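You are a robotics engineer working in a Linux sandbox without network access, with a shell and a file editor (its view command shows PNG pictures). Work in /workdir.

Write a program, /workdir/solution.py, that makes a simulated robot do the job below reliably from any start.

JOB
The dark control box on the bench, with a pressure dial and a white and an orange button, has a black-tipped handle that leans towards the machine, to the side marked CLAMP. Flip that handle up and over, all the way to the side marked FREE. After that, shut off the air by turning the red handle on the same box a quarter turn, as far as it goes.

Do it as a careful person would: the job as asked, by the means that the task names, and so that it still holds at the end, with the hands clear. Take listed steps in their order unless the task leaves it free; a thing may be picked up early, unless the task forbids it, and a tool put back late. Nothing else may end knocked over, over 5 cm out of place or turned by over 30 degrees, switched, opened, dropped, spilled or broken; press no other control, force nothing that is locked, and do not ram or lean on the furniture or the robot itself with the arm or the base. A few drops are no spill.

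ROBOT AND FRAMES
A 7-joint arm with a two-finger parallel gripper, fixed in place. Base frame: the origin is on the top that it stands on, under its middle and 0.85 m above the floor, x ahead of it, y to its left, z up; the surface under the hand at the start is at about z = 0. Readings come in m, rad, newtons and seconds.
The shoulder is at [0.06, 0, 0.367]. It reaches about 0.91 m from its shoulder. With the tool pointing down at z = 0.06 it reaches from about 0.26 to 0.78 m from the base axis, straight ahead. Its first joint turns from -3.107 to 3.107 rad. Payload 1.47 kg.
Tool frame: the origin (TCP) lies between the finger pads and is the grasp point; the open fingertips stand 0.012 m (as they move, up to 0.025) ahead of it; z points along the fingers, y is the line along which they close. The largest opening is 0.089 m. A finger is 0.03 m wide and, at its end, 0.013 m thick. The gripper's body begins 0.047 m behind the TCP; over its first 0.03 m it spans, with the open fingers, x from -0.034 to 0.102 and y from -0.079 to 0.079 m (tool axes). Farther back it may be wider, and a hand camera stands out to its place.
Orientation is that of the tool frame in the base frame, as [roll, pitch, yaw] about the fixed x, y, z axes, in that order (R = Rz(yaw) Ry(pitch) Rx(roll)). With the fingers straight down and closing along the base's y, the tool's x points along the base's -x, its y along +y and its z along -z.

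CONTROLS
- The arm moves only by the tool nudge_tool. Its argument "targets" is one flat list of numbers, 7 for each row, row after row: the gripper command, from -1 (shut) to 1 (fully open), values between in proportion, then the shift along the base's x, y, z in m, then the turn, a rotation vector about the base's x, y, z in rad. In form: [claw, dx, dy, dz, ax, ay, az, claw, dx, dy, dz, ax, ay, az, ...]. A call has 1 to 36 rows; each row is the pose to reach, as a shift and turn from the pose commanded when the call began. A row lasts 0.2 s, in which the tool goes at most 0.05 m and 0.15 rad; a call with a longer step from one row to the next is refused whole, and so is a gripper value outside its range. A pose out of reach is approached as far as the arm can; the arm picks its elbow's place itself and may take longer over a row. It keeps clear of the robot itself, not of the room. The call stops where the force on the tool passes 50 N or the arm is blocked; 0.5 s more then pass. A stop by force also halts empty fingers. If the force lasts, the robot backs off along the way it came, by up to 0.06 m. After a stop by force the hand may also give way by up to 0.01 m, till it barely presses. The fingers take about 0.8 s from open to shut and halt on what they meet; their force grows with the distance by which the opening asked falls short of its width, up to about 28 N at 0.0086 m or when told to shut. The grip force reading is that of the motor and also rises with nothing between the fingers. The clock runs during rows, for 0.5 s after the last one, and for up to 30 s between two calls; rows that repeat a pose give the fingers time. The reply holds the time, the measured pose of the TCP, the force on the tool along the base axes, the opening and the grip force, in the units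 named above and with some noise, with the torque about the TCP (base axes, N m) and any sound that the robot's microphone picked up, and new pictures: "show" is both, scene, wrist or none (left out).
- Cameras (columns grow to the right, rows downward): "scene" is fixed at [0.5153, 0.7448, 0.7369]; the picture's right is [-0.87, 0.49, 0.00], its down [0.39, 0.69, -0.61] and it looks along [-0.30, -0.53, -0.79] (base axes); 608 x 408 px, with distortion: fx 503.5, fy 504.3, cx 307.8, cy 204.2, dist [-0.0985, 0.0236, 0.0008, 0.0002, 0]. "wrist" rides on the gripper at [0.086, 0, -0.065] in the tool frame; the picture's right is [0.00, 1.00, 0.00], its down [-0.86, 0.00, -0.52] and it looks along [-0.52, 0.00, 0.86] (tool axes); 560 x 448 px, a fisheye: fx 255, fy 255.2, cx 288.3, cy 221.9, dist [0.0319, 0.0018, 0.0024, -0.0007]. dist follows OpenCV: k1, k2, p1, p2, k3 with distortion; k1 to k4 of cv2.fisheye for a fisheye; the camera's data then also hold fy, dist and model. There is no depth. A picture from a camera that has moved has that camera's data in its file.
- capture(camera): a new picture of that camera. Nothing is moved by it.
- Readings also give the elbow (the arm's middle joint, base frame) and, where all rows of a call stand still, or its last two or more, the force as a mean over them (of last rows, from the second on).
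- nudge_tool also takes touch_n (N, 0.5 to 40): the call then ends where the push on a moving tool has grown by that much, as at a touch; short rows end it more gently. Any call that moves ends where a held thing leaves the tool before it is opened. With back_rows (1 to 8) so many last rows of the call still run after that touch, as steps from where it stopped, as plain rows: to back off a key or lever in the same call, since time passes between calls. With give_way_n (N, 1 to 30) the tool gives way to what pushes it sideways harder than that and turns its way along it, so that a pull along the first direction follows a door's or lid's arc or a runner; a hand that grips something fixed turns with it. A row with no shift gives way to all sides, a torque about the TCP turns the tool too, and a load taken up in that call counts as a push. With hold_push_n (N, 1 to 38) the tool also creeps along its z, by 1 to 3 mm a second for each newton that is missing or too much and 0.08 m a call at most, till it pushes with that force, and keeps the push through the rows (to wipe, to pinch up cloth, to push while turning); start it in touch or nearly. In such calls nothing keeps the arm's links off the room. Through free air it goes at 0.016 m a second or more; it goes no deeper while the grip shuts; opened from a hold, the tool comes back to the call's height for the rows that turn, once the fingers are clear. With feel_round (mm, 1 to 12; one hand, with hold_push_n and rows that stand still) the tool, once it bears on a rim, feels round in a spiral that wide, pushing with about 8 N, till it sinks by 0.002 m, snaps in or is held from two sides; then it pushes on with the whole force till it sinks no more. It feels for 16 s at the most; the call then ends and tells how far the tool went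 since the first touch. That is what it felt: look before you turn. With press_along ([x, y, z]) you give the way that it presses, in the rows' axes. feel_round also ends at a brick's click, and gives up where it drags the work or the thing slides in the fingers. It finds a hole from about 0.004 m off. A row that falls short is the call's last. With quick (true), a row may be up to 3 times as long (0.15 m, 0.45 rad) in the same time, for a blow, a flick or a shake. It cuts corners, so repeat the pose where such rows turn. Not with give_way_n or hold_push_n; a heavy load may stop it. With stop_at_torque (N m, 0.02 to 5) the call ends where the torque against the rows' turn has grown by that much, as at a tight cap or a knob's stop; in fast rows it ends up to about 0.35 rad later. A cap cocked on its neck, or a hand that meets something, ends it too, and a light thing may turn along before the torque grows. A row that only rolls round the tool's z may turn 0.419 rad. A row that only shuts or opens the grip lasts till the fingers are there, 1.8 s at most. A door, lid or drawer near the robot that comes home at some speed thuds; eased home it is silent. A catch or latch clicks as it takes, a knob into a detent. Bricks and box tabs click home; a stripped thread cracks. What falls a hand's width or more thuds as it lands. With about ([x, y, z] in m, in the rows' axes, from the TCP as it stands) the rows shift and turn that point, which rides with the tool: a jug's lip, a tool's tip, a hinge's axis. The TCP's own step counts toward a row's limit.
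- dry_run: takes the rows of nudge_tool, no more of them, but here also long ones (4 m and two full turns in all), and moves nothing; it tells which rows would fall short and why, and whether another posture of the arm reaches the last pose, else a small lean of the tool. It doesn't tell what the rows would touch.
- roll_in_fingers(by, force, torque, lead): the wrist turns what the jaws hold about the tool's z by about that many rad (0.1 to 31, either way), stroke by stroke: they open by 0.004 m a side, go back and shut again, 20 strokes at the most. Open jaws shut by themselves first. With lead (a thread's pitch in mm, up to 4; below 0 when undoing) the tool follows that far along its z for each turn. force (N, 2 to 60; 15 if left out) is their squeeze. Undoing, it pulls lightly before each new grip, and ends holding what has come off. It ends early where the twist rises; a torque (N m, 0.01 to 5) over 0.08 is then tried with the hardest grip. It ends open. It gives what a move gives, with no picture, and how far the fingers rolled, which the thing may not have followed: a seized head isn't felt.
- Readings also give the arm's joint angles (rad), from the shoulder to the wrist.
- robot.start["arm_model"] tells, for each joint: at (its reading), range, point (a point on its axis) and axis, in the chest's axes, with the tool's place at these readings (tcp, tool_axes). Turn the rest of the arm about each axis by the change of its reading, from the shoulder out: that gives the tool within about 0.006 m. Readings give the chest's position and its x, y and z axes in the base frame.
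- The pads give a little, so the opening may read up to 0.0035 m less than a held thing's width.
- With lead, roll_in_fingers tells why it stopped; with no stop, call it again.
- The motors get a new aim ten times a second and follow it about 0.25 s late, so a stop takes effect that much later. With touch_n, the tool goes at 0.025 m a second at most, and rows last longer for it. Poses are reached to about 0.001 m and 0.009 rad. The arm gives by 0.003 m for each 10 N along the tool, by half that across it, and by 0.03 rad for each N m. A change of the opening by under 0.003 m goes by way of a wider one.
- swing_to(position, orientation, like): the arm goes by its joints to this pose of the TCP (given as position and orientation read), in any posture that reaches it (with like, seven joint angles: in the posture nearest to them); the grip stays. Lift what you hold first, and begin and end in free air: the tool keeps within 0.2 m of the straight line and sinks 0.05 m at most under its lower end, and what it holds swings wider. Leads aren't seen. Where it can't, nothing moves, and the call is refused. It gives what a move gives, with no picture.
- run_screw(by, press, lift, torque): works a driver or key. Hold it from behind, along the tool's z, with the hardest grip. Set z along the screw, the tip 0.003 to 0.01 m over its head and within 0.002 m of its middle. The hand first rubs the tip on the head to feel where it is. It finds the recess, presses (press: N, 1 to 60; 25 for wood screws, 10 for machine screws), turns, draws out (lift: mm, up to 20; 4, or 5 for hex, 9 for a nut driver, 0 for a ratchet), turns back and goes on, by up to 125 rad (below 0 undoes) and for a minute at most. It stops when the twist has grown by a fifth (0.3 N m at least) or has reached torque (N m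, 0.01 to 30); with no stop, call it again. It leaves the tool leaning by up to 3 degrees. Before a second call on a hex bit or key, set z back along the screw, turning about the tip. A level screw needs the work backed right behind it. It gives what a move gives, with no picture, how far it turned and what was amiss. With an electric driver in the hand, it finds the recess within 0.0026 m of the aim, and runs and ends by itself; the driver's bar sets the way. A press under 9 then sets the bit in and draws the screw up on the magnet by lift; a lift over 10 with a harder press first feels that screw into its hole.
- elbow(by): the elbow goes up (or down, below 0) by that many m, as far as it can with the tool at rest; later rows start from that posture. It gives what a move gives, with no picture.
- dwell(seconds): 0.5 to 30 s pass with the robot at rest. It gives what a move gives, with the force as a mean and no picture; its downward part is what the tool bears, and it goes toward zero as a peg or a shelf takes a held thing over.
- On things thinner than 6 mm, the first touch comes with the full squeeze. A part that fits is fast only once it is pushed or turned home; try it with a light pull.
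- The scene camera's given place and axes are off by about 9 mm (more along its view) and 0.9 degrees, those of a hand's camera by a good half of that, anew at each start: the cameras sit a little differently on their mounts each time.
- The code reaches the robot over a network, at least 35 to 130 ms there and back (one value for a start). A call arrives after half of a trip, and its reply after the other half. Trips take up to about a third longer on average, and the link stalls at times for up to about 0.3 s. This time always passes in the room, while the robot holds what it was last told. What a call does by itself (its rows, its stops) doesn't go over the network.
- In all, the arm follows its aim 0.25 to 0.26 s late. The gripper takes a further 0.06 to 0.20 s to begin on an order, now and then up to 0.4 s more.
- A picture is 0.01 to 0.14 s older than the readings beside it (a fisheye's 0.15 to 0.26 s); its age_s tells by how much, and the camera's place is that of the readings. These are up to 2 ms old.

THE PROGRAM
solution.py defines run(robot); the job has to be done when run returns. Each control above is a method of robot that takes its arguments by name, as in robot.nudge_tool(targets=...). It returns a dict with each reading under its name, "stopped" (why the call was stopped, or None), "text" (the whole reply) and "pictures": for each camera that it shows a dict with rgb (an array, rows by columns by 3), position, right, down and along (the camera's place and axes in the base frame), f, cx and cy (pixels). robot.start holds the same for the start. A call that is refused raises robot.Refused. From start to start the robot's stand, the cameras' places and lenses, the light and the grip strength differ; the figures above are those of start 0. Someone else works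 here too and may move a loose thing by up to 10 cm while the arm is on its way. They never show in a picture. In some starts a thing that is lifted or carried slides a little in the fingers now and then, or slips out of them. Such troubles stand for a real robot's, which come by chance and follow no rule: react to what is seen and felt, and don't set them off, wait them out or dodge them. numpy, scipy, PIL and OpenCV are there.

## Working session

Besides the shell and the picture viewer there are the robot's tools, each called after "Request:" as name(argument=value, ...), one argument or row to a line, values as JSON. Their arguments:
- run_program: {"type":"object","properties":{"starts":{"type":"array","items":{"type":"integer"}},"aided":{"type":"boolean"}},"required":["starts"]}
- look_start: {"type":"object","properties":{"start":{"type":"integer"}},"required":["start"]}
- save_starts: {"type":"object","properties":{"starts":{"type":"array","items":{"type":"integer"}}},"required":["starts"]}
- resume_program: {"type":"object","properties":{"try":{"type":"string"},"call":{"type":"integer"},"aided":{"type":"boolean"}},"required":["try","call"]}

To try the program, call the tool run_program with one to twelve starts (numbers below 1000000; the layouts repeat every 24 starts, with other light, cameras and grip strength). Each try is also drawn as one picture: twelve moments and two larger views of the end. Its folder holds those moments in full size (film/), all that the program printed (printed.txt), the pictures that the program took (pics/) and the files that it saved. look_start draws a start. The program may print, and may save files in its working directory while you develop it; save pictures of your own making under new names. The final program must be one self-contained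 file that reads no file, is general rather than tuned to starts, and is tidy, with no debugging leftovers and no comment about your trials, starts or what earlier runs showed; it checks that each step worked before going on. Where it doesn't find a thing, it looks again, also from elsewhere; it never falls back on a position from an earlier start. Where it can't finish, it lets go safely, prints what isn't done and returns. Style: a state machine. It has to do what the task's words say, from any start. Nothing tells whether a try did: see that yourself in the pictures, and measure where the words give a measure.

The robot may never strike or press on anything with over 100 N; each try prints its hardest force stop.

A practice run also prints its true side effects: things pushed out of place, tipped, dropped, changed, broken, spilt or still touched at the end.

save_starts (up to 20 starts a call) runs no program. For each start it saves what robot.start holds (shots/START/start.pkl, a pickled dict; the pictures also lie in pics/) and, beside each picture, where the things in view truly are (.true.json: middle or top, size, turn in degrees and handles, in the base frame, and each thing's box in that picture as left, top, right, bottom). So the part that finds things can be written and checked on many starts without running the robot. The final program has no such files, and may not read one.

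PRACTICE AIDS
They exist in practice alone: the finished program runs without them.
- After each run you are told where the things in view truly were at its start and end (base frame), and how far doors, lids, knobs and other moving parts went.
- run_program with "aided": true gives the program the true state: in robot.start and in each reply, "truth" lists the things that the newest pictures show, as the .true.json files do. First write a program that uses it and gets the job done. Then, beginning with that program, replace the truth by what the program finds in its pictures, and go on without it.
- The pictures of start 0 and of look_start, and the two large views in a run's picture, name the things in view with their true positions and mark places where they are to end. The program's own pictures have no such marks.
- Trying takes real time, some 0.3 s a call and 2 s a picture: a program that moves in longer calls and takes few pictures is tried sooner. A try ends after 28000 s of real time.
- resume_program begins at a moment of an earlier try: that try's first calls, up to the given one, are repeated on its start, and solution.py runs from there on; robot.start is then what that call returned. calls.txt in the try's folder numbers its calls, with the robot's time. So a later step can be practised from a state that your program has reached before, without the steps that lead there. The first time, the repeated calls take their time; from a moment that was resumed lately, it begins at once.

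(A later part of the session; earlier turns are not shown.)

Request:
run_program(
  starts=[0],
  aided=true,
)

```text
start 0: the program ran to its end; ended at 83 s after 54 calls; force stops 0; side effects: none; picture: runs/003_start0/film.png
truly, at the start (base frame, m): clamp lever middle [0.452, 0.463, 0.075], turned to 60.0 degrees (shut 0.0, open 60.0); air valve middle [0.215, 0.475, 0.075], turned to 90.0 degrees (shut 0.0, open 90.0); gauge lift lever middle [0.058, 0.395, 0.192], turned to -0.0 degrees (shut 0.0, open 55.0); load tilt button middle [0.28, 0.465, 0.053], slid to -0.0 (shut 0.0, open 0.004); level button middle [0.338, 0.465, 0.053], slid to -0.0 (shut 0.0, open 0.004); gauge plunger middle [0.01, 0.42, 0.104], slid to -0.0 (shut 0.0, open 0.025); rejected bracket middle [0.115, 0.355, 0.018], turned -82.0 degrees; height comparator middle [0.01, 0.445, 0.125], turned -90.0 degrees; undrilled bracket middle [0.338, 0.24, 0.022], turned -4.0 degrees; drilled bracket middle [0.106, 0.238, 0.022], turned -2.0 degrees; finished parts tray middle [0.17, 0.2, 0.012], turned -90.0 degrees; gauge block middle [0.015, 0.295, 0.015], turned 0.0 degrees; undrilled bracket middle [0.4, 0.238, 0.022], turned 1.0 degrees; undrilled bracket middle [0.338, 0.159, 0.022], turned 3.0 degrees; drilled bracket middle [0.106, 0.16, 0.022], turned 3.0 degrees; gauge block middle [-0.04, 0.295, 0.02], turned 0.0 degrees
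truly, at the end (base frame, m): clamp lever middle [0.422, 0.463, 0.075], turned to -0.0 degrees (shut 0.0, open 60.0); air valve middle [0.215, 0.475, 0.075], turned to -0.0 degrees (shut 0.0, open 90.0); level button middle [0.338, 0.465, 0.053], slid to -0.0 (shut 0.0, open 0.004); load tilt button middle [0.28, 0.465, 0.053], slid to -0.0 (shut 0.0, open 0.004); gauge lift lever middle [0.058, 0.395, 0.192], turned to -0.0 degrees (shut 0.0, open 55.0); undrilled bracket middle [0.338, 0.24, 0.022], turned -4.0 degrees; undrilled bracket middle [0.4, 0.238, 0.022], turned 1.0 degrees; rejected bracket middle [0.115, 0.355, 0.018], turned -82.0 degrees; undrilled bracket middle [0.462, 0.239, 0.022], turned -3.0 degrees; gauge plunger middle [0.01, 0.42, 0.104], slid to -0.0 (shut 0.0, open 0.025); blank parts tray middle [0.4, 0.2, 0.012], turned -90.0 degrees; first gripper left jaw middle [0.575, 0.316, 0.013], slid to 0.0 (shut 0.0, open 0.005); height comparator middle [0.01, 0.445, 0.125], turned -90.0 degrees; undrilled bracket middle [0.338, 0.159, 0.022], turned 3.0 degrees; undrilled bracket middle [0.4, 0.16, 0.022], turned -1.0 degrees; finished parts tray middle [0.17, 0.2, 0.012], turned -90.0 degrees
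truly, parts that move: clamp lever turns from 0 (shut) to 60 (open) degrees: 60 at the start, -0 to 60 on the way, -0 at the end; air valve turns from 0 (shut) to 90 (open) degrees: 90 at the start, -0 to 90 on the way, -0 at the end; gauge lift lever turns from 0 (shut) to 55 (open) degrees: -0 at the start, -0 to -0 on the way, -0 at the end; load tilt button slides from 0 (shut) to 4 (open) mm: -0 at the start, -0 to -0 on the way, -0 at the end; level button slides from 0 (shut) to 4 (open) mm: -0 at the start, -0 to -0 on the way, -0 at the end; gauge plunger slides from 0 (shut) to 25 (open) mm: -0 at the start, -0 to -0 on the way, -0 at the end; first gripper left jaw slides from 0 (shut) to 5 (open) mm: 0 at the start, 0 to 0 on the way, 0 at the end; first gripper right jaw slides from 0 (shut) to 5 (open) mm: 0 at the start, 0 to 0 on the way, 0 at the end
, 2.115, -0.033, 0.496, -1.527]
v2 61.1 [0.2138, 0.4757, 0.0803] [3.14, -0.007, 2.628] F [-0.8, 3.1, 0.5] T [-0.12, 0.16, 0.36] 0.0236 27.3 None {'clamp lever': -0.0, 'air valve': 79.5} [1.244, 0.532, 0.012, 2.121, 0.0, 0.485, -1.374]
v3 63.7 [0.2134, 0.4764, 0.0801] [3.14, -0.012, 2.463] F [-0.8, 4.6, -1.4] T [0.09, 0.13, 0.59] 0.024 28.0 None {'clamp lever': -0.0, 'air valve': 69.3} [1.269, 0.532, -0.01, 2.122, 0.037, 0.48, -1.234]
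v4 65.5 [0.2135, 0.4769, 0.0801] [3.14, -0.011, 2.287] F [-1.6, 4.5, 0.4] T [-0.02, 0.14, 0.44] 0.024 27.6 None {'clamp lever': -0.0, 'air valve': 59.0} [1.304, 0.534, -0.044, 2.119, 0.066, 0.483, -1.077]
v5 67.4 [0.2138, 0.4769, 0.0805] [3.142, -0.012, 2.112] F [-1.3, 6.7, 0.1] T [0.25, -0.43, 0.54] 0.0236 28.0 None {'clamp lever': -0.0, 'air valve': 48.2} [1.332, 0.534, -0.072, 2.119, 0.101, 0.483, -0.93]
v6 69.2 [0.214, 0.4771, 0.0804] [3.138, -0.014, 1.934] F [-0.8, 6.3, 1.3] T [0.16, 0.14, 0.61] 0.0242 27.8 None {'clamp lever': -0.0, 'air valve': 38.8} [1.37, 0.536, -0.106, 2.122, 0.129, 0.476, -0.771]
v7 71.2 [0.2146, 0.4771, 0.0804] [-3.142, -0.011, 1.761] F [-0.5, 5.6, 0.5] T [0.04, -0.41, 0.42] 0.0234 28.1 None {'clamp lever': -0.0, 'air valve': 28.7} [1.431, 0.541, -0.168, 2.117, 0.192, 0.487, -0.642]
v8 73.1 [0.2149, 0.4769, 0.0804] [3.138, -0.014, 1.585] F [0.1, 6.3, 0.2] T [0.12, -0.18, 0.53] 0.0242 27.7 None {'clamp lever': -0.0, 'air valve': 19.4} [1.466, 0.543, -0.199, 2.121, 0.223, 0.482, -0.487]
v9 74.9 [0.2155, 0.4767, 0.0805] [-3.14, -0.012, 1.404] F [1.2, 3.8, -0.1] T [0.2, 0.24, 0.42] 0.0237 28.3 None {'clamp lever': -0.0, 'air valve': 8.7} [1.494, 0.548, -0.229, 2.117, 0.26, 0.49, -0.335]
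v10 77.6 [0.2157, 0.4765, 0.0806] [-3.142, -0.012, 1.235] F [-0.5, 3.6, 0.0] T [-0.27, -0.41, 0.36] 0.0243 27.6 None {'clamp lever': -0.0, 'air valve': -0.0} [1.527, 0.552, -0.26, 2.115, 0.286, 0.494, -0.183]
open 79.2 [0.2157, 0.4765, 0.0805] [-3.141, -0.012, 1.239] F [-0.4, -0.1, -0.4] T [-0.01, -0.01, -0.01] 0.045 0.1 None {'clamp lever': -0.0, 'air valve': -0.0} [1.527, 0.552, -0.26, 2.117, 0.284, 0.494, -0.185]
above 80.7 [0.215, 0.4752, 0.1705] [-3.14, -0.005, 1.221] F [0.0, 0.2, 0.1] T [-0.01, 0.0, -0.01] 0.045 0.1 None {'clamp lever': -0.0, 'air valve': -0.0} [1.573, 0.339, -0.326, 2.115, 0.166, 0.705, -0.086]
end 82.4 [0.3265, 0.4616, 0.219] [-3.14, -0.004, 1.566] F [0.1, -0.6, 0.0] T [-0.01, 0.01, 0.01] 0.0889 0.1 None {'clamp lever': -0.0, 'air valve': -0.0} [1.374, 0.351, -0.354, 1.937, 0.159, 0.878, -0.63]
```

```bash
cd /workdir; ls runs/003_start0 runs/003_start0/pics | head -70; cut -c1-200 runs/003_start0/printed.txt | head -70
```

```text
runs/003_start0:
calls.txt
film
film.png
pics
printed.txt
shots.pkl
solution.py

runs/003_start0/pics:
000_scene.json
000_scene.png
000_wrist.json
000_wrist.png
004_wrist.json
004_wrist.png
007_wrist.json
007_wrist.png
009_wrist.json
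009_wrist.png
012_wrist.json
012_wrist.png
014_wrist.json
014_wrist.png
016_wrist.json
016_wrist.png
023_scene.json
023_scene.png
027_scene.json
027_scene.png
031_scene.json
031_scene.png
034_wrist.json
034_wrist.png
038_wrist.json
038_wrist.png
041_wrist.json
041_wrist.png
043_wrist.json
043_wrist.png
046_scene.json
046_scene.png
051_scene.json
051_scene.png
056_scene.json
056_scene.png
062_wrist.json
062_wrist.png
064_wrist.json
064_wrist.png
mid180 3.9 [0.3256, 0.463, 0.2207] [3.141, 0.0, -3.142] F [-0.2, 0.2, 0.9] T [-0.02, -0.03, 0.0] 0.0884 0.0 None {'clamp lever': 60.0, 'air valve': 90.0} [0.958, 0.333, 0.099, 1.934, -0.042, 0.878, -2
mid90 7.3 [0.3273, 0.4624, 0.2211] [-3.14, -0.002, 1.567] F [-0.8, 0.0, -0.6] T [0.01, 0.01, 0.02] 0.0884 0.1 None {'clamp lever': 60.0, 'air valve': 90.0} [1.155, 0.333, -0.119, 1.932, 0.054, 0.878, 
mid0 10.2 [0.326, 0.4621, 0.2198] [-3.138, 0.003, 0.204] F [0.5, 0.4, 0.3] T [0.02, 0.0, -0.01] 0.0884 0.0 None {'clamp lever': 60.0, 'air valve': 90.0} [1.339, 0.346, -0.316, 1.936, 0.145, 0.878, 0.7
tip 14.0 [0.473, 0.4302, 0.1604] [3.14, 0.0, 2.096] F [-0.3, -0.1, -0.4] T [0.02, -0.02, -0.03] 0.0884 0.0 None {'clamp lever': 60.0, 'air valve': 90.0} [0.845, 0.616, -0.045, 1.679, 0.035, 0.846, -1.
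tip2 15.9 [0.4715, 0.4277, 0.1177] [3.138, -0.002, 2.096] F [-0.1, -0.5, -0.1] T [-0.02, 0.01, 0.0] 0.0441 0.1 None {'clamp lever': 60.0, 'air valve': 90.0} [0.836, 0.684, -0.035, 1.703, 0.033, 0.75, 
tip3 18.2 [0.4723, 0.4294, 0.0869] [3.138, -0.002, 2.096] F [-0.6, 0.8, -0.7] T [0.02, 0.02, -0.01] 0.0441 0.0 None {'clamp lever': 60.0, 'air valve': 90.0} [0.831, 0.752, -0.028, 1.689, 0.031, 0.698,
grip 19.8 [0.4718, 0.4297, 0.0869] [-3.138, 0.002, 2.096] F [-1.6, -0.4, 0.9] T [0.03, 0.1, 0.06] 0.0157 27.9 None {'clamp lever': 59.9, 'air valve': 90.0} [0.833, 0.754, -0.03, 1.682, 0.03, 0.709, -1
time: 19.8
position: [0.4718, 0.4297, 0.0869]
orientation: [-3.138, 0.002, 2.096]
ft_force: [-1.6, -0.4, 0.9]
mean force: [-0.5, -0.16, -0.03]
torque: [0.03, 0.1, 0.06]
width: 0.0157
finger_force: 27.9
joint angles: [0.833, 0.754, -0.03, 1.682, 0.03, 0.709, -1.307]
elbow: [0.2221, 0.1784, 0.5434]
joints allow a turn about the tool's z of: [4.887, -2.269]
chest position: [-0.0001, 0.0003, 0.367]
chest axes: [[1.0, 0.0, 0.0], [0.0, 1.0, 0.0], [0.0, 0.0, 1.0]]
turn0 22.0 [0.4667, 0.4268, 0.0867] [-3.138, 0.002, 2.007] F [-1.4, 0.1, -0.9] T [-0.2, -0.22, 0.15] 0.0157 28.1 None {'clamp lever': 55.1, 'air valve': 90.0} [0.85, 0.74, -0.045, 1.709, 0.045, 0.696,
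turn1 23.4 [0.461, 0.4245, 0.0867] [-3.138, 0.002, 1.92] F [-2.0, 0.9, -3.7] T [0.16, -0.09, 0.23] 0.0157 28.2 None {'clamp lever': 50.1, 'air valve': 90.0} [0.867, 0.726, -0.059, 1.737, 0.063, 0.686,
turn2 24.9 [0.4555, 0.4229, 0.0867] [-3.136, 0.002, 1.836] F [-1.7, -1.8, 0.2] T [-0.23, 0.1, 0.24] 0.0157 28.6 None {'clamp lever': 45.4, 'air valve': 90.0} [0.885, 0.714, -0.073, 1.761, 0.079, 0.675
turn3 26.3 [0.4497, 0.4215, 0.0867] [-3.136, 0.002, 1.745] F [-1.8, 3.7, -5.1] T [-0.11, -0.21, -0.03] 0.0157 27.8 None {'clamp lever': 40.2, 'air valve': 90.0} [0.906, 0.7, -0.089, 1.785, 0.094, 0.66
turn4 27.8 [0.4432, 0.4204, 0.0868] [-3.136, 0.002, 1.656] F [-0.9, 2.5, -2.0] T [0.08, 0.27, 0.14] 0.0157 28.3 None {'clamp lever': 35.1, 'air valve': 90.0} [0.949, 0.689, -0.129, 1.81, 0.138, 0.656,
turn5 29.2 [0.4374, 0.4204, 0.0869] [-3.138, 0.0, 1.571] F [0.5, 3.6, -0.5] T [-0.27, 0.01, -0.04] 0.0157 28.0 None {'clamp lever': 30.1, 'air valve': 90.0} [0.972, 0.679, -0.143, 1.831, 0.154, 0.644,
turn6 30.6 [0.4308, 0.4204, 0.0867] [-3.14, -0.002, 1.48] F [0.4, 3.7, 0.2] T [-0.53, 0.06, -0.03] 0.0157 27.5 None {'clamp lever': 24.9, 'air valve': 90.0} [0.995, 0.67, -0.157, 1.852, 0.169, 0.634, 
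turn7 32.1 [0.4251, 0.4214, 0.0869] [3.141, -0.004, 1.396] F [1.5, 5.7, -1.3] T [-0.37, 0.07, -0.11] 0.0157 27.7 None {'clamp lever': 20.1, 'air valve': 90.0} [1.019, 0.66, -0.173, 1.871, 0.185, 0.621
turn8 33.5 [0.419, 0.4227, 0.0867] [-3.141, -0.004, 1.306] F [1.2, 2.8, -0.5] T [0.33, -0.1, 0.1] 0.0157 27.0 None {'clamp lever': 14.9, 'air valve': 90.0} [1.045, 0.654, -0.188, 1.883, 0.201, 0.618, 
turn9 35.0 [0.4132, 0.4244, 0.0868] [-3.142, -0.004, 1.218] F [1.0, 4.3, -4.2] T [0.34, -0.15, 0.06] 0.0157 27.7 None {'clamp lever': 9.9, 'air valve': 90.0} [1.07, 0.651, -0.202, 1.894, 0.216, 0.614,
turn10 36.4 [0.4075, 0.4267, 0.0868] [-3.14, -0.003, 1.134] F [0.2, 4.5, 0.7] T [0.33, -0.21, 0.01] 0.0157 28.3 None {'clamp lever': 5.0, 'air valve': 90.0} [1.094, 0.649, -0.216, 1.901, 0.232, 0.613,
turn11 37.8 [0.4025, 0.4295, 0.0869] [-3.14, -0.003, 1.049] F [0.0, 3.9, 0.1] T [-0.35, 0.2, 0.05] 0.0157 27.7 None {'clamp lever': 0.2, 'air valve': 90.0} [1.117, 0.648, -0.23, 1.906, 0.246, 0.613, -
turn12 39.3 [0.4023, 0.4298, 0.0869] [-3.14, -0.002, 0.981] F [8.0, -1.1, 0.0] T [0.56, 0.11, 1.02] 0.0175 27.2 None {'clamp lever': -0.0, 'air valve': 90.0} [1.129, 0.649, -0.243, 1.904, 0.258, 0.616
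turn13 40.7 [0.4027, 0.4304, 0.0869] [3.14, -0.003, 0.892] F [14.1, -1.8, -0.4] T [0.42, 0.1, 1.12] 0.0201 27.6 None {'clamp lever': -0.0, 'air valve': 90.0} [1.148, 0.654, -0.262, 1.901, 0.272, 0.618
turned 40.7 [0.4027, 0.4304, 0.0869] [3.14, -0.003, 0.892] F [14.1, -1.8, -0.4] T [0.42, 0.1, 1.12] 0.0201 27.6 None {'clamp lever': -0.0, 'air valve': 90.0} [1.148, 0.654, -0.262, 1.901, 0.272, 0.618
open 43.3 [0.4024, 0.4303, 0.0858] [-3.141, -0.002, 0.869] F [-0.1, 0.3, -0.6] T [0.01, -0.02, 0.0] 0.0449 0.1 None {'clamp lever': -0.0, 'air valve': 90.0} [1.148, 0.658, -0.26, 1.899, 0.276, 0.618, 
above 44.5 [0.391, 0.435, 0.1628] [-3.141, -0.004, 0.871] F [0.4, -0.6, -0.7] T [-0.01, 0.0, -0.01] 0.0449 0.0 None {'clamp lever': -0.0, 'air valve': 90.0} [1.196, 0.485, -0.298, 1.916, 0.201, 0.764,
valve 48.9 [0.2165, 0.4758, 0.1692] [3.141, 0.011, -3.14] F [0.7, -1.3, -0.1] T [0.0, 0.0, -0.02] 0.0449 0.0 None {'clamp lever': -0.0, 'air valve': 90.0} [1.126, 0.33, 0.134, 2.114, -0.082, 0.698, -1
valve2 53.4 [0.214, 0.4747, 0.0807] [-3.136, -0.002, 3.141] F [-0.7, 0.3, -0.3] T [-0.02, 0.0, -0.01] 0.0449 0.1 None {'clamp lever': -0.0, 'air valve': 90.0} [1.127, 0.538, 0.124, 2.114, -0.131, 0.50
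grip 54.7 [0.2145, 0.4748, 0.0807] [3.141, -0.007, -3.141] F [0.7, 5.5, -0.1] T [-0.29, -0.14, 0.08] 0.0239 27.7 None {'clamp lever': -0.0, 'air valve': 90.0} [1.119, 0.536, 0.131, 2.117, -0.124, 0.49
v0 57.0 [0.2142, 0.475, 0.0806] [3.14, -0.009, 2.98] F [-2.8, 2.7, 0.8] T [-0.35, 0.03, 0.3] 0.0238 28.1 None {'clamp lever': -0.0, 'air valve': 90.0} [1.147, 0.534, 0.105, 2.119, -0.094, 0.492, -1.66
v1 59.2 [0.214, 0.4755, 0.0804] [-3.138, -0.005, 2.805] F [0.0, -0.5, 0.4] T [-0.07, 0.06, 0.5] 0.0237 27.9 None {'clamp lever': -0.0, 'air valve': 89.9} [1.211, 0.534, 0.042, 2.115, -0.033, 0.496, -1
v2 61.1 [0.2138, 0.4757, 0.0803] [3.14, -0.007, 2.628] F [-0.8, 3.1, 0.5] T [-0.12, 0.16, 0.36] 0.0236 27.3 None {'clamp lever': -0.0, 'air valve': 79.5} [1.244, 0.532, 0.012, 2.121, 0.0, 0.485, -1.37
v3 63.7 [0.2134, 0.4764, 0.0801] [3.14, -0.012, 2.463] F [-0.8, 4.6, -1.4] T [0.09, 0.13, 0.59] 0.024 28.0 None {'clamp lever': -0.0, 'air valve': 69.3} [1.269, 0.532, -0.01, 2.122, 0.037, 0.48, -1.23
v4 65.5 [0.2135, 0.4769, 0.0801] [3.14, -0.011, 2.287] F [-1.6, 4.5, 0.4] T [-0.02, 0.14, 0.44] 0.024 27.6 None {'clamp lever': -0.0, 'air valve': 59.0} [1.304, 0.534, -0.044, 2.119, 0.066, 0.483, -1.
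v5 67.4 [0.2138, 0.4769, 0.0805] [3.142, -0.012, 2.112] F [-1.3, 6.7, 0.1] T [0.25, -0.43, 0.54] 0.0236 28.0 None {'clamp lever': -0.0, 'air valve': 48.2} [1.332, 0.534, -0.072, 2.119, 0.101, 0.483, -
v6 69.2 [0.214, 0.4771, 0.0804] [3.138, -0.014, 1.934] F [-0.8, 6.3, 1.3] T [0.16, 0.14, 0.61] 0.0242 27.8 None {'clamp lever': -0.0, 'air valve': 38.8} [1.37, 0.536, -0.106, 2.122, 0.129, 0.476, -0.7
v7 71.2 [0.2146, 0.4771, 0.0804] [-3.142, -0.011, 1.761] F [-0.5, 5.6, 0.5] T [0.04, -0.41, 0.42] 0.0234 28.1 None {'clamp lever': -0.0, 'air valve': 28.7} [1.431, 0.541, -0.168, 2.117, 0.192, 0.487, 
v8 73.1 [0.2149, 0.4769, 0.0804] [3.138, -0.014, 1.585] F [0.1, 6.3, 0.2] T [0.12, -0.18, 0.53] 0.0242 27.7 None {'clamp lever': -0.0, 'air valve': 19.4} [1.466, 0.543, -0.199, 2.121, 0.223, 0.482, -0
v9 74.9 [0.2155, 0.4767, 0.0805] [-3.14, -0.012, 1.404] F [1.2, 3.8, -0.1] T [0.2, 0.24, 0.42] 0.0237 28.3 None {'clamp lever': -0.0, 'air valve': 8.7} [1.494, 0.548, -0.229, 2.117, 0.26, 0.49, -0.335
v10 77.6 [0.2157, 0.4765, 0.0806] [-3.142, -0.012, 1.235] F [-0.5, 3.6, 0.0] T [-0.27, -0.41, 0.36] 0.0243 27.6 None {'clamp lever': -0.0, 'air valve': -0.0} [1.527, 0.552, -0.26, 2.115, 0.286, 0.494,
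open 79.2 [0.2157, 0.4765, 0.0805] [-3.141, -0.012, 1.239] F [-0.4, -0.1, -0.4] T [-0.01, -0.01, -0.01] 0.045 0.1 None {'clamp lever': -0.0, 'air valve': -0.0} [1.527, 0.552, -0.26, 2.117, 0.284, 0.49
above 80.7 [0.215, 0.4752, 0.1705] [-3.14, -0.005, 1.221] F [0.0, 0.2, 0.1] T [-0.01, 0.0, -0.01] 0.045 0.1 None {'clamp lever': -0.0, 'air valve': -0.0} [1.573, 0.339, -0.326, 2.115, 0.166, 0.705, -0
end 82.4 [0.3265, 0.4616, 0.219] [-3.14, -0.004, 1.566] F [0.1, -0.6, 0.0] T [-0.01, 0.01, 0.01] 0.0889 0.1 None {'clamp lever': -0.0, 'air valve': -0.0} [1.374, 0.351, -0.354, 1.937, 0.159, 0.878, -0
```

View /workdir/runs/003_start0/film.png

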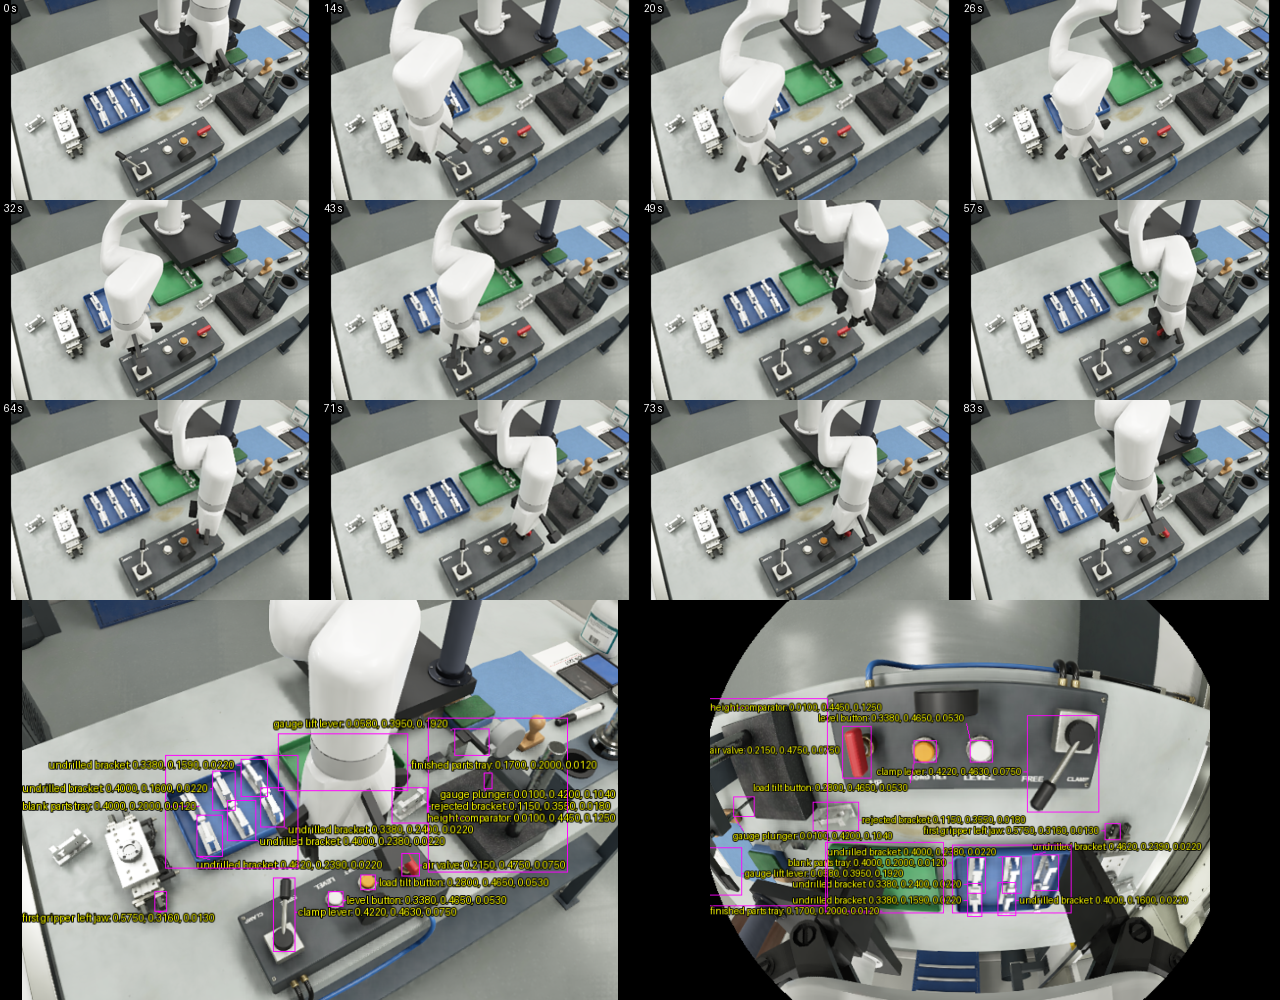

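```bash
cd /workdir; cat > dev/mont.py <<'E'
import sys,cv2,numpy as np
out,cols,scale=sys.argv[1],int(sys.argv[2]),float(sys.argv[3])
ims=[cv2.imread(f) for f in sys.argv[4:]]
H=max(i.shape[0] for i in ims);W=max(i.shape[1] for i in ims)
ims=[np.pad(i,((0,H-i.shape[0]),(0,W-i.shape[1]),(0,0))) for i in ims]
while len(ims)%cols: ims.append(ims[0]*0)
m=np.vstack([np.hstack(ims[r:r+cols]) for r in range(0,len(ims),cols)])
cv2.imwrite(out,cv2.resize(m,None,fx=scale,fy=scale,interpolation=cv2.INTER_CUBIC if scale>1 else cv2.INTER_AREA))
E
cd runs/003_start0/pics; python3 /workdir/dev/mont.py /workdir/z.png 3 1 004_wrist.png 007_wrist.png 009_wrist.png 012_wrist.png 016_wrist.png 038_wrist.png 041_wrist.png 043_wrist.png 062_wrist.png
```

```text
(no output)
```

View /workdir/z.png

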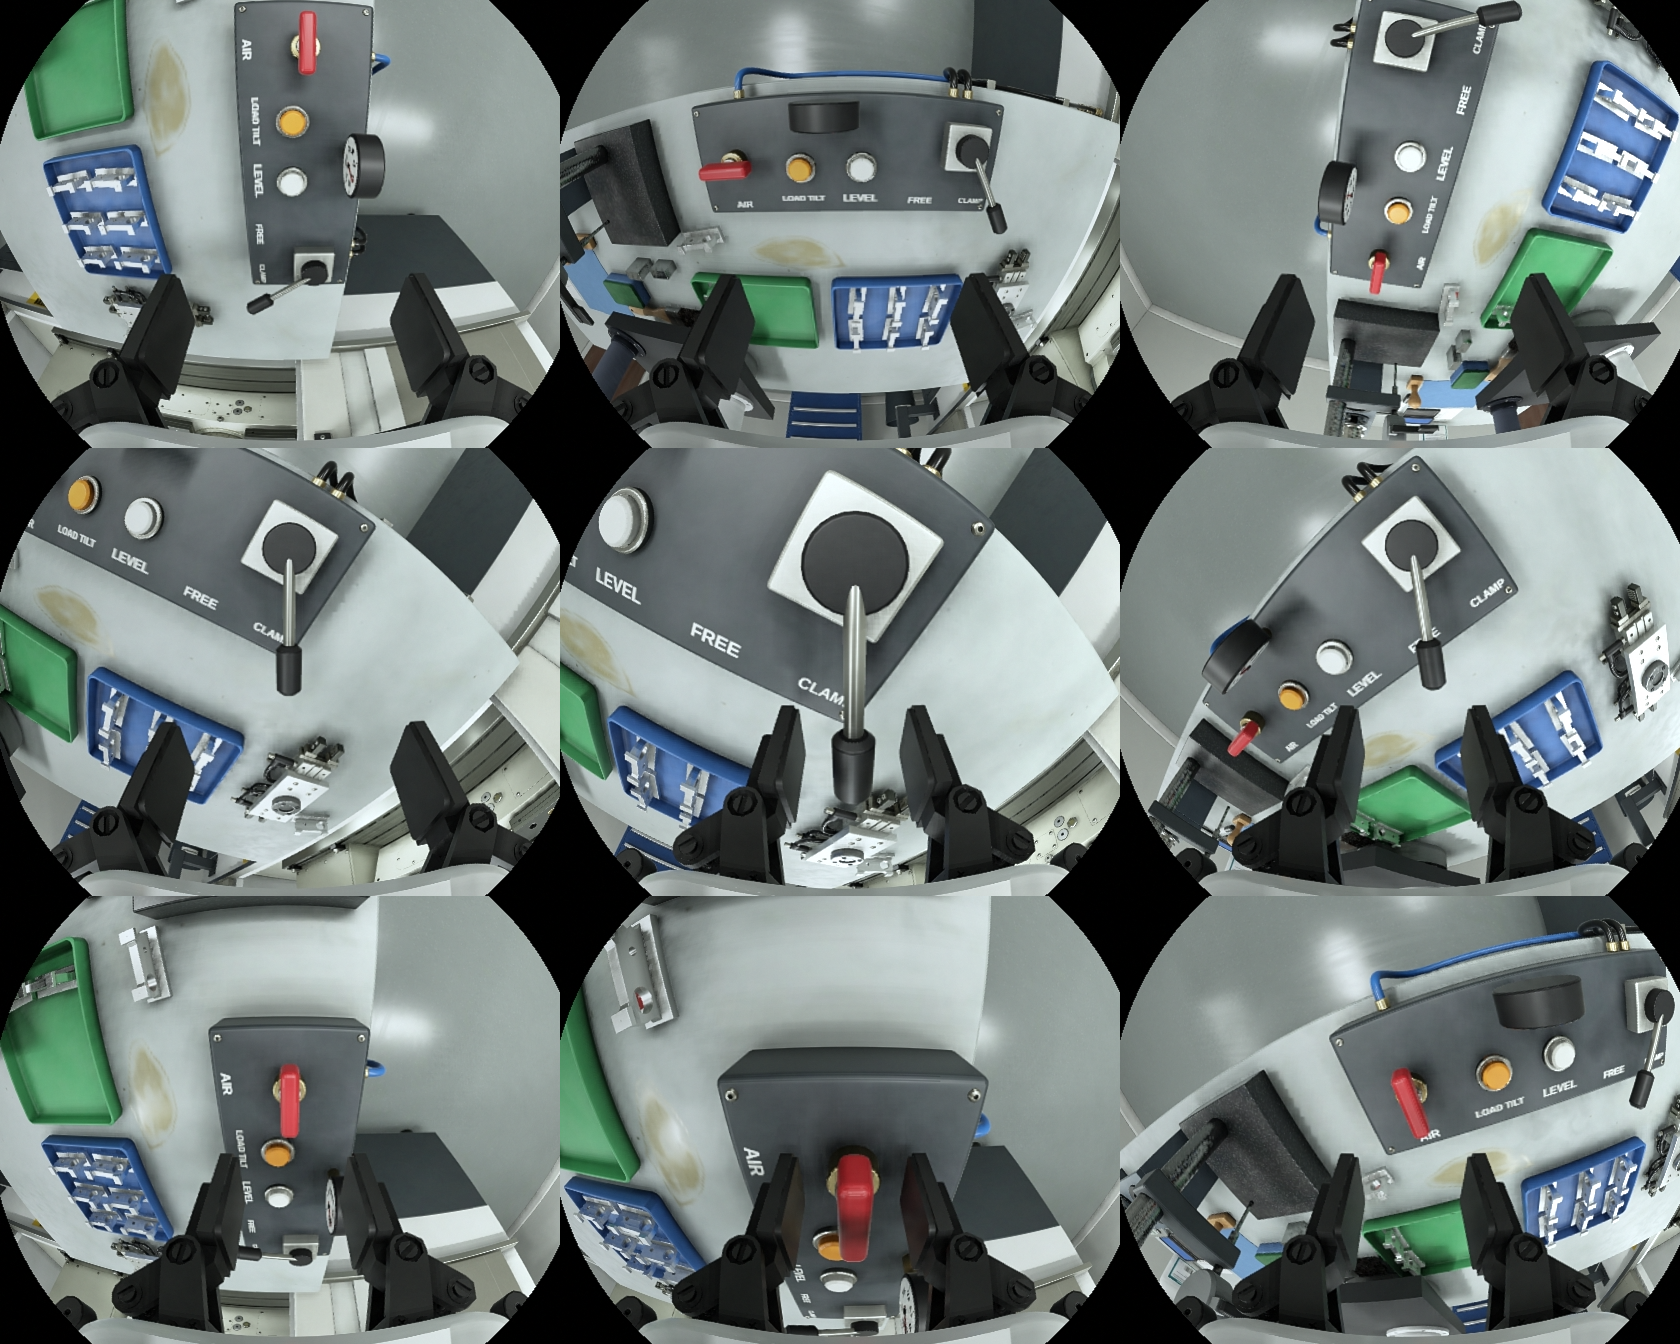

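```bash
cd /workdir; cat > dev/common.py <<'E'
import json, cv2, numpy as np
def load(path):
    d=json.load(open(path.replace('.png','.json')))
    for k in ('position','right','down','along','dist'): d[k]=np.array(d[k],float)
    d['rgb']=cv2.imread(path)[:,:,::-1].copy()
    return d
def project(c,P):
    q=(P-c['position'])@np.array([c['right'],c['down'],c['along']]).T
    k=c['dist']
    if c['model']=='fisheye':
        r=np.hypot(q[...,0],q[...,1]); th=np.arctan2(r,q[...,2]); t2=th*th
        s=th*(1+t2*(k[0]+t2*(k[1]+t2*(k[2]+t2*k[3]))))/np.maximum(r,1e-9)
        x,y=q[...,0]*s,q[...,1]*s
    else:
        a,b=q[...,0]/q[...,2],q[...,1]/q[...,2]; r2=a*a+b*b; s=1+r2*(k[0]+r2*(k[1]+r2*k[4]))
        x=a*s+2*k[2]*a*b+k[3]*(r2+2*a*a); y=b*s+k[2]*(r2+2*b*b)+2*k[3]*a*b
    return np.stack([c['f']*x+c['cx'],c['fy']*y+c['cy']],-1)
def ortho(c,x0,x1,y0,y1,z,res=0.0005):
    X,Y=np.meshgrid(np.arange(x0,x1,res),np.arange(y1,y0,-res))
    uv=project(c,np.stack([X,Y,X*0+z],-1)).astype(np.float32)
    return cv2.remap(c['rgb'],uv[...,0],uv[...,1],cv2.INTER_CUBIC)
E
cat > dev/o1.py <<'E'
import sys; sys.path.insert(0,'dev')
from common import *
ims=[]
for n in ('004','007','009','012','041','064'):
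    c=load(f'runs/003_start0/pics/{n}_wrist.png')
    im=ortho(c,0.15,0.52,0.39,0.55,0.07)[:,:,::-1].copy()
    for x,y in((0.215,0.475),(0.437,0.49),(0.472,0.429),(0.28,0.465),(0.338,0.465)):
        cv2.drawMarker(im,(int(round((x-0.15)/0.0005)),int(round((0.55-y)/0.0005))),(0,255,0),cv2.MARKER_CROSS,8)
    ims.append(im)
cv2.imwrite('z.png',np.vstack([np.hstack(ims[i:i+2]) for i in (0,2,4)]))
E
python3 dev/o1.py
```

```text
(no output)
```

View /workdir/z.png

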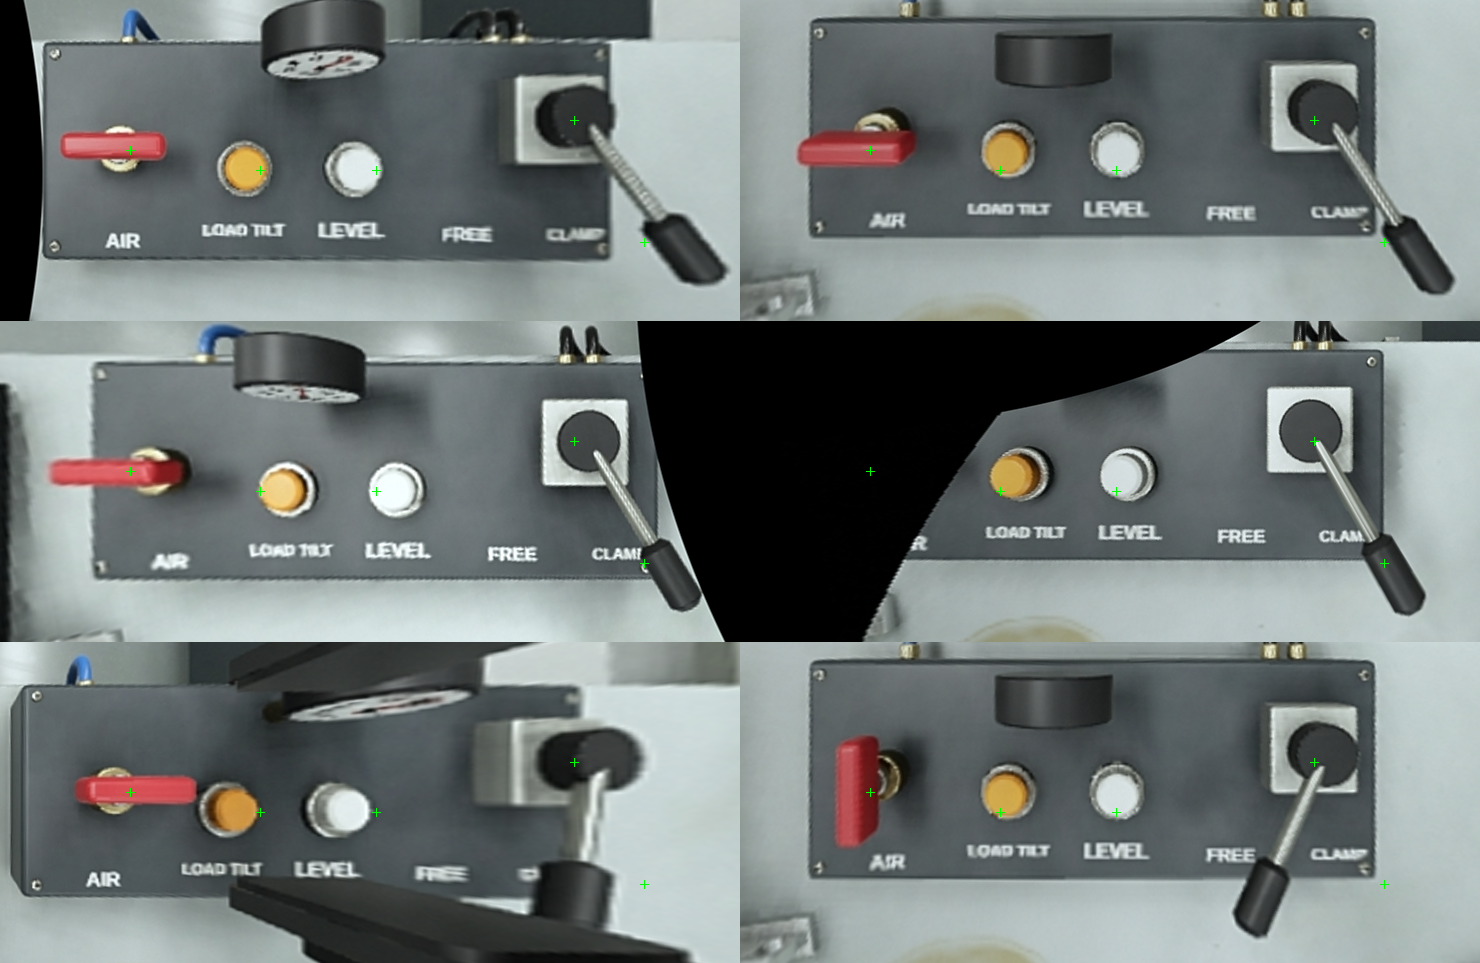

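```bash
cd /workdir; cat > dev/explore2.py <<'E'
import numpy as np, pickle
from scipy.spatial.transform import Rotation as Ro
np.set_printoptions(precision=4,suppress=True,linewidth=200)
def down(a,t=0):
    c,s=np.cos(a),np.sin(a)
    return Ro.from_matrix([[c,s,0],[s,-c,0],[0,0,-1]])*Ro.from_rotvec([0,t,0])
class A:
    def __init__(s,r): s.r=r; s.last=r.start
    @property
    def p(s): return np.array(s.last['position'])
    @property
    def R(s): return Ro.from_euler('xyz',s.last['orientation'])
    def call(s,rows,**k):
        s.last=s.r.nudge_tool(targets=[float(x) for r in rows for x in r],**k); return s.last
    def move(s,p,R,claw=1,step=0.04,**k):
        d=np.array(p)-s.p; w=(R*s.R.inv()).as_rotvec()
        n=int(max(1,np.ceil(np.linalg.norm(d)/step),np.ceil(np.linalg.norm(w)/0.14)))
        rows=[[claw,*(d*i/n),*(w*i/n)] for i in range(1,n+1)]
        return s.call(rows+[rows[-1]]*2,**k)
    def show(s,tag):
        l=s.last
        t=[x.get('now') for x in l.get('truth',[]) if x['name'] in('clamp lever','air valve')]
        print(tag,l['time'],l['position'],l['orientation'],'F',l['ft_force'],l.get('mean force'),'T',l['torque'],l['width'],l['stopped'],t)
def run(robot):
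    a=A(robot); rad=np.radians
    T={t['name']:t for t in robot.start['truth']}
    piv=np.array(T['clamp lever']['pivot']); tip=np.array(T['clamp lever']['handles'][0]); v=np.array(T['air valve']['handles'][0])
    a.move([*a.p[:2],0.34],a.R)
    shots=[]
    def view(tag,off,yaw,tilt,claw=1):
        R=down(rad(yaw),rad(tilt)); p=v+off-R.apply([0.086,0,-0.065])
        if tag=='C': a.move([*p[:2],0.34],a.R)
        r=a.move(p,R,claw=claw,show='wrist'); shots.append((tag,r['pictures']['wrist'])); print(tag,np.round(a.p-p,4),r['joint angles'],r['stopped'])
    view('C',[0.07,-0.01,0.24],180,10)
    view('A',[0.11,0.03,0.22],90,0)
    view('B',[0.11,-0.03,0.21],90,30)
    view('D',[0.17,0.0,0.22],20,10)
    view('L',[0.222,-0.01,0.15],120,0,0)
    a.move(tip+[0,0,0.04],down(rad(120)),claw=0)
    a.move(tip+[0,0,0.004],down(rad(120)),claw=0,step=0.01,touch_n=5); a.show('down')
    a.call([[-1,0,0,0,0,0,0]]); a.show('grip')
    r=a.p-piv
    def arc(r,angles): return [[-1,*(Ro.from_rotvec([0,0,t]).apply(r)-r),0,0,t] for t in angles]
    a.call(arc(r,-rad([*np.linspace(4,55,14),55,55,55])),touch_n=15); a.show('arc')
    a.call(arc(a.p-piv,-rad([*np.arange(1,16)*0.8,12,12,12])),touch_n=6); a.show('fine'); print(a.last['text'])
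    a.call([[-1,0,0,0,0,0,0]]*4); a.show('still')
    a.call([[0,0,0,0,0,0,0]]); a.show('open')
    a.call([[0,0,0,0.001,0,0,0]]*3); a.show('still')
    a.move([*a.p[:2],0.16],a.R,claw=0); a.show('up')
    view('L2',[0.222,-0.01,0.15],90,0,0)
    view('V',[-0.02,0.0,0.17],180,0,0)
    a.move(v+[0,0,0.05],down(np.pi),claw=0)
    a.move(v+[0,0,0.014],down(np.pi),claw=0,step=0.01,touch_n=5); a.show('down')
    a.call([[-1,0,0,0,0,0,0]]); a.show('grip')
    a.call([[-1,0,0,0,0,0,0]]*4); a.show('still')
    for i in range(4):
        a.call([[-1,0,0,0,0,0,-rad(k)] for k in (5,10,15,20,20,20,20)],stop_at_torque=0.8); a.show(f'v{i}')
    a.call([[-1,0,0,0,0,0,-rad(k)] for k in np.arange(1,21)*1.2],stop_at_torque=0.4); a.show(f'fine'); print(a.last['text'])
    a.call([[-1,0,0,0,0,0,0]]*4); a.show('still')
    a.call([[0,0,0,0,0,0,0]]); a.show('open')
    a.call([[0,0,0,0.001,0,0,0]]*3); a.show('still')
    a.move([*a.p[:2],0.17],a.R,claw=0); a.show('up')
    view('V2',[0.0,0.0,0.17],90,0,0)
    view('E',[0.11,0.0,0.22],90,10)
    pickle.dump((v,shots),open('shots.pkl','wb'))
E
cp dev/explore2.py solution.py
```

```text
(no output)
```

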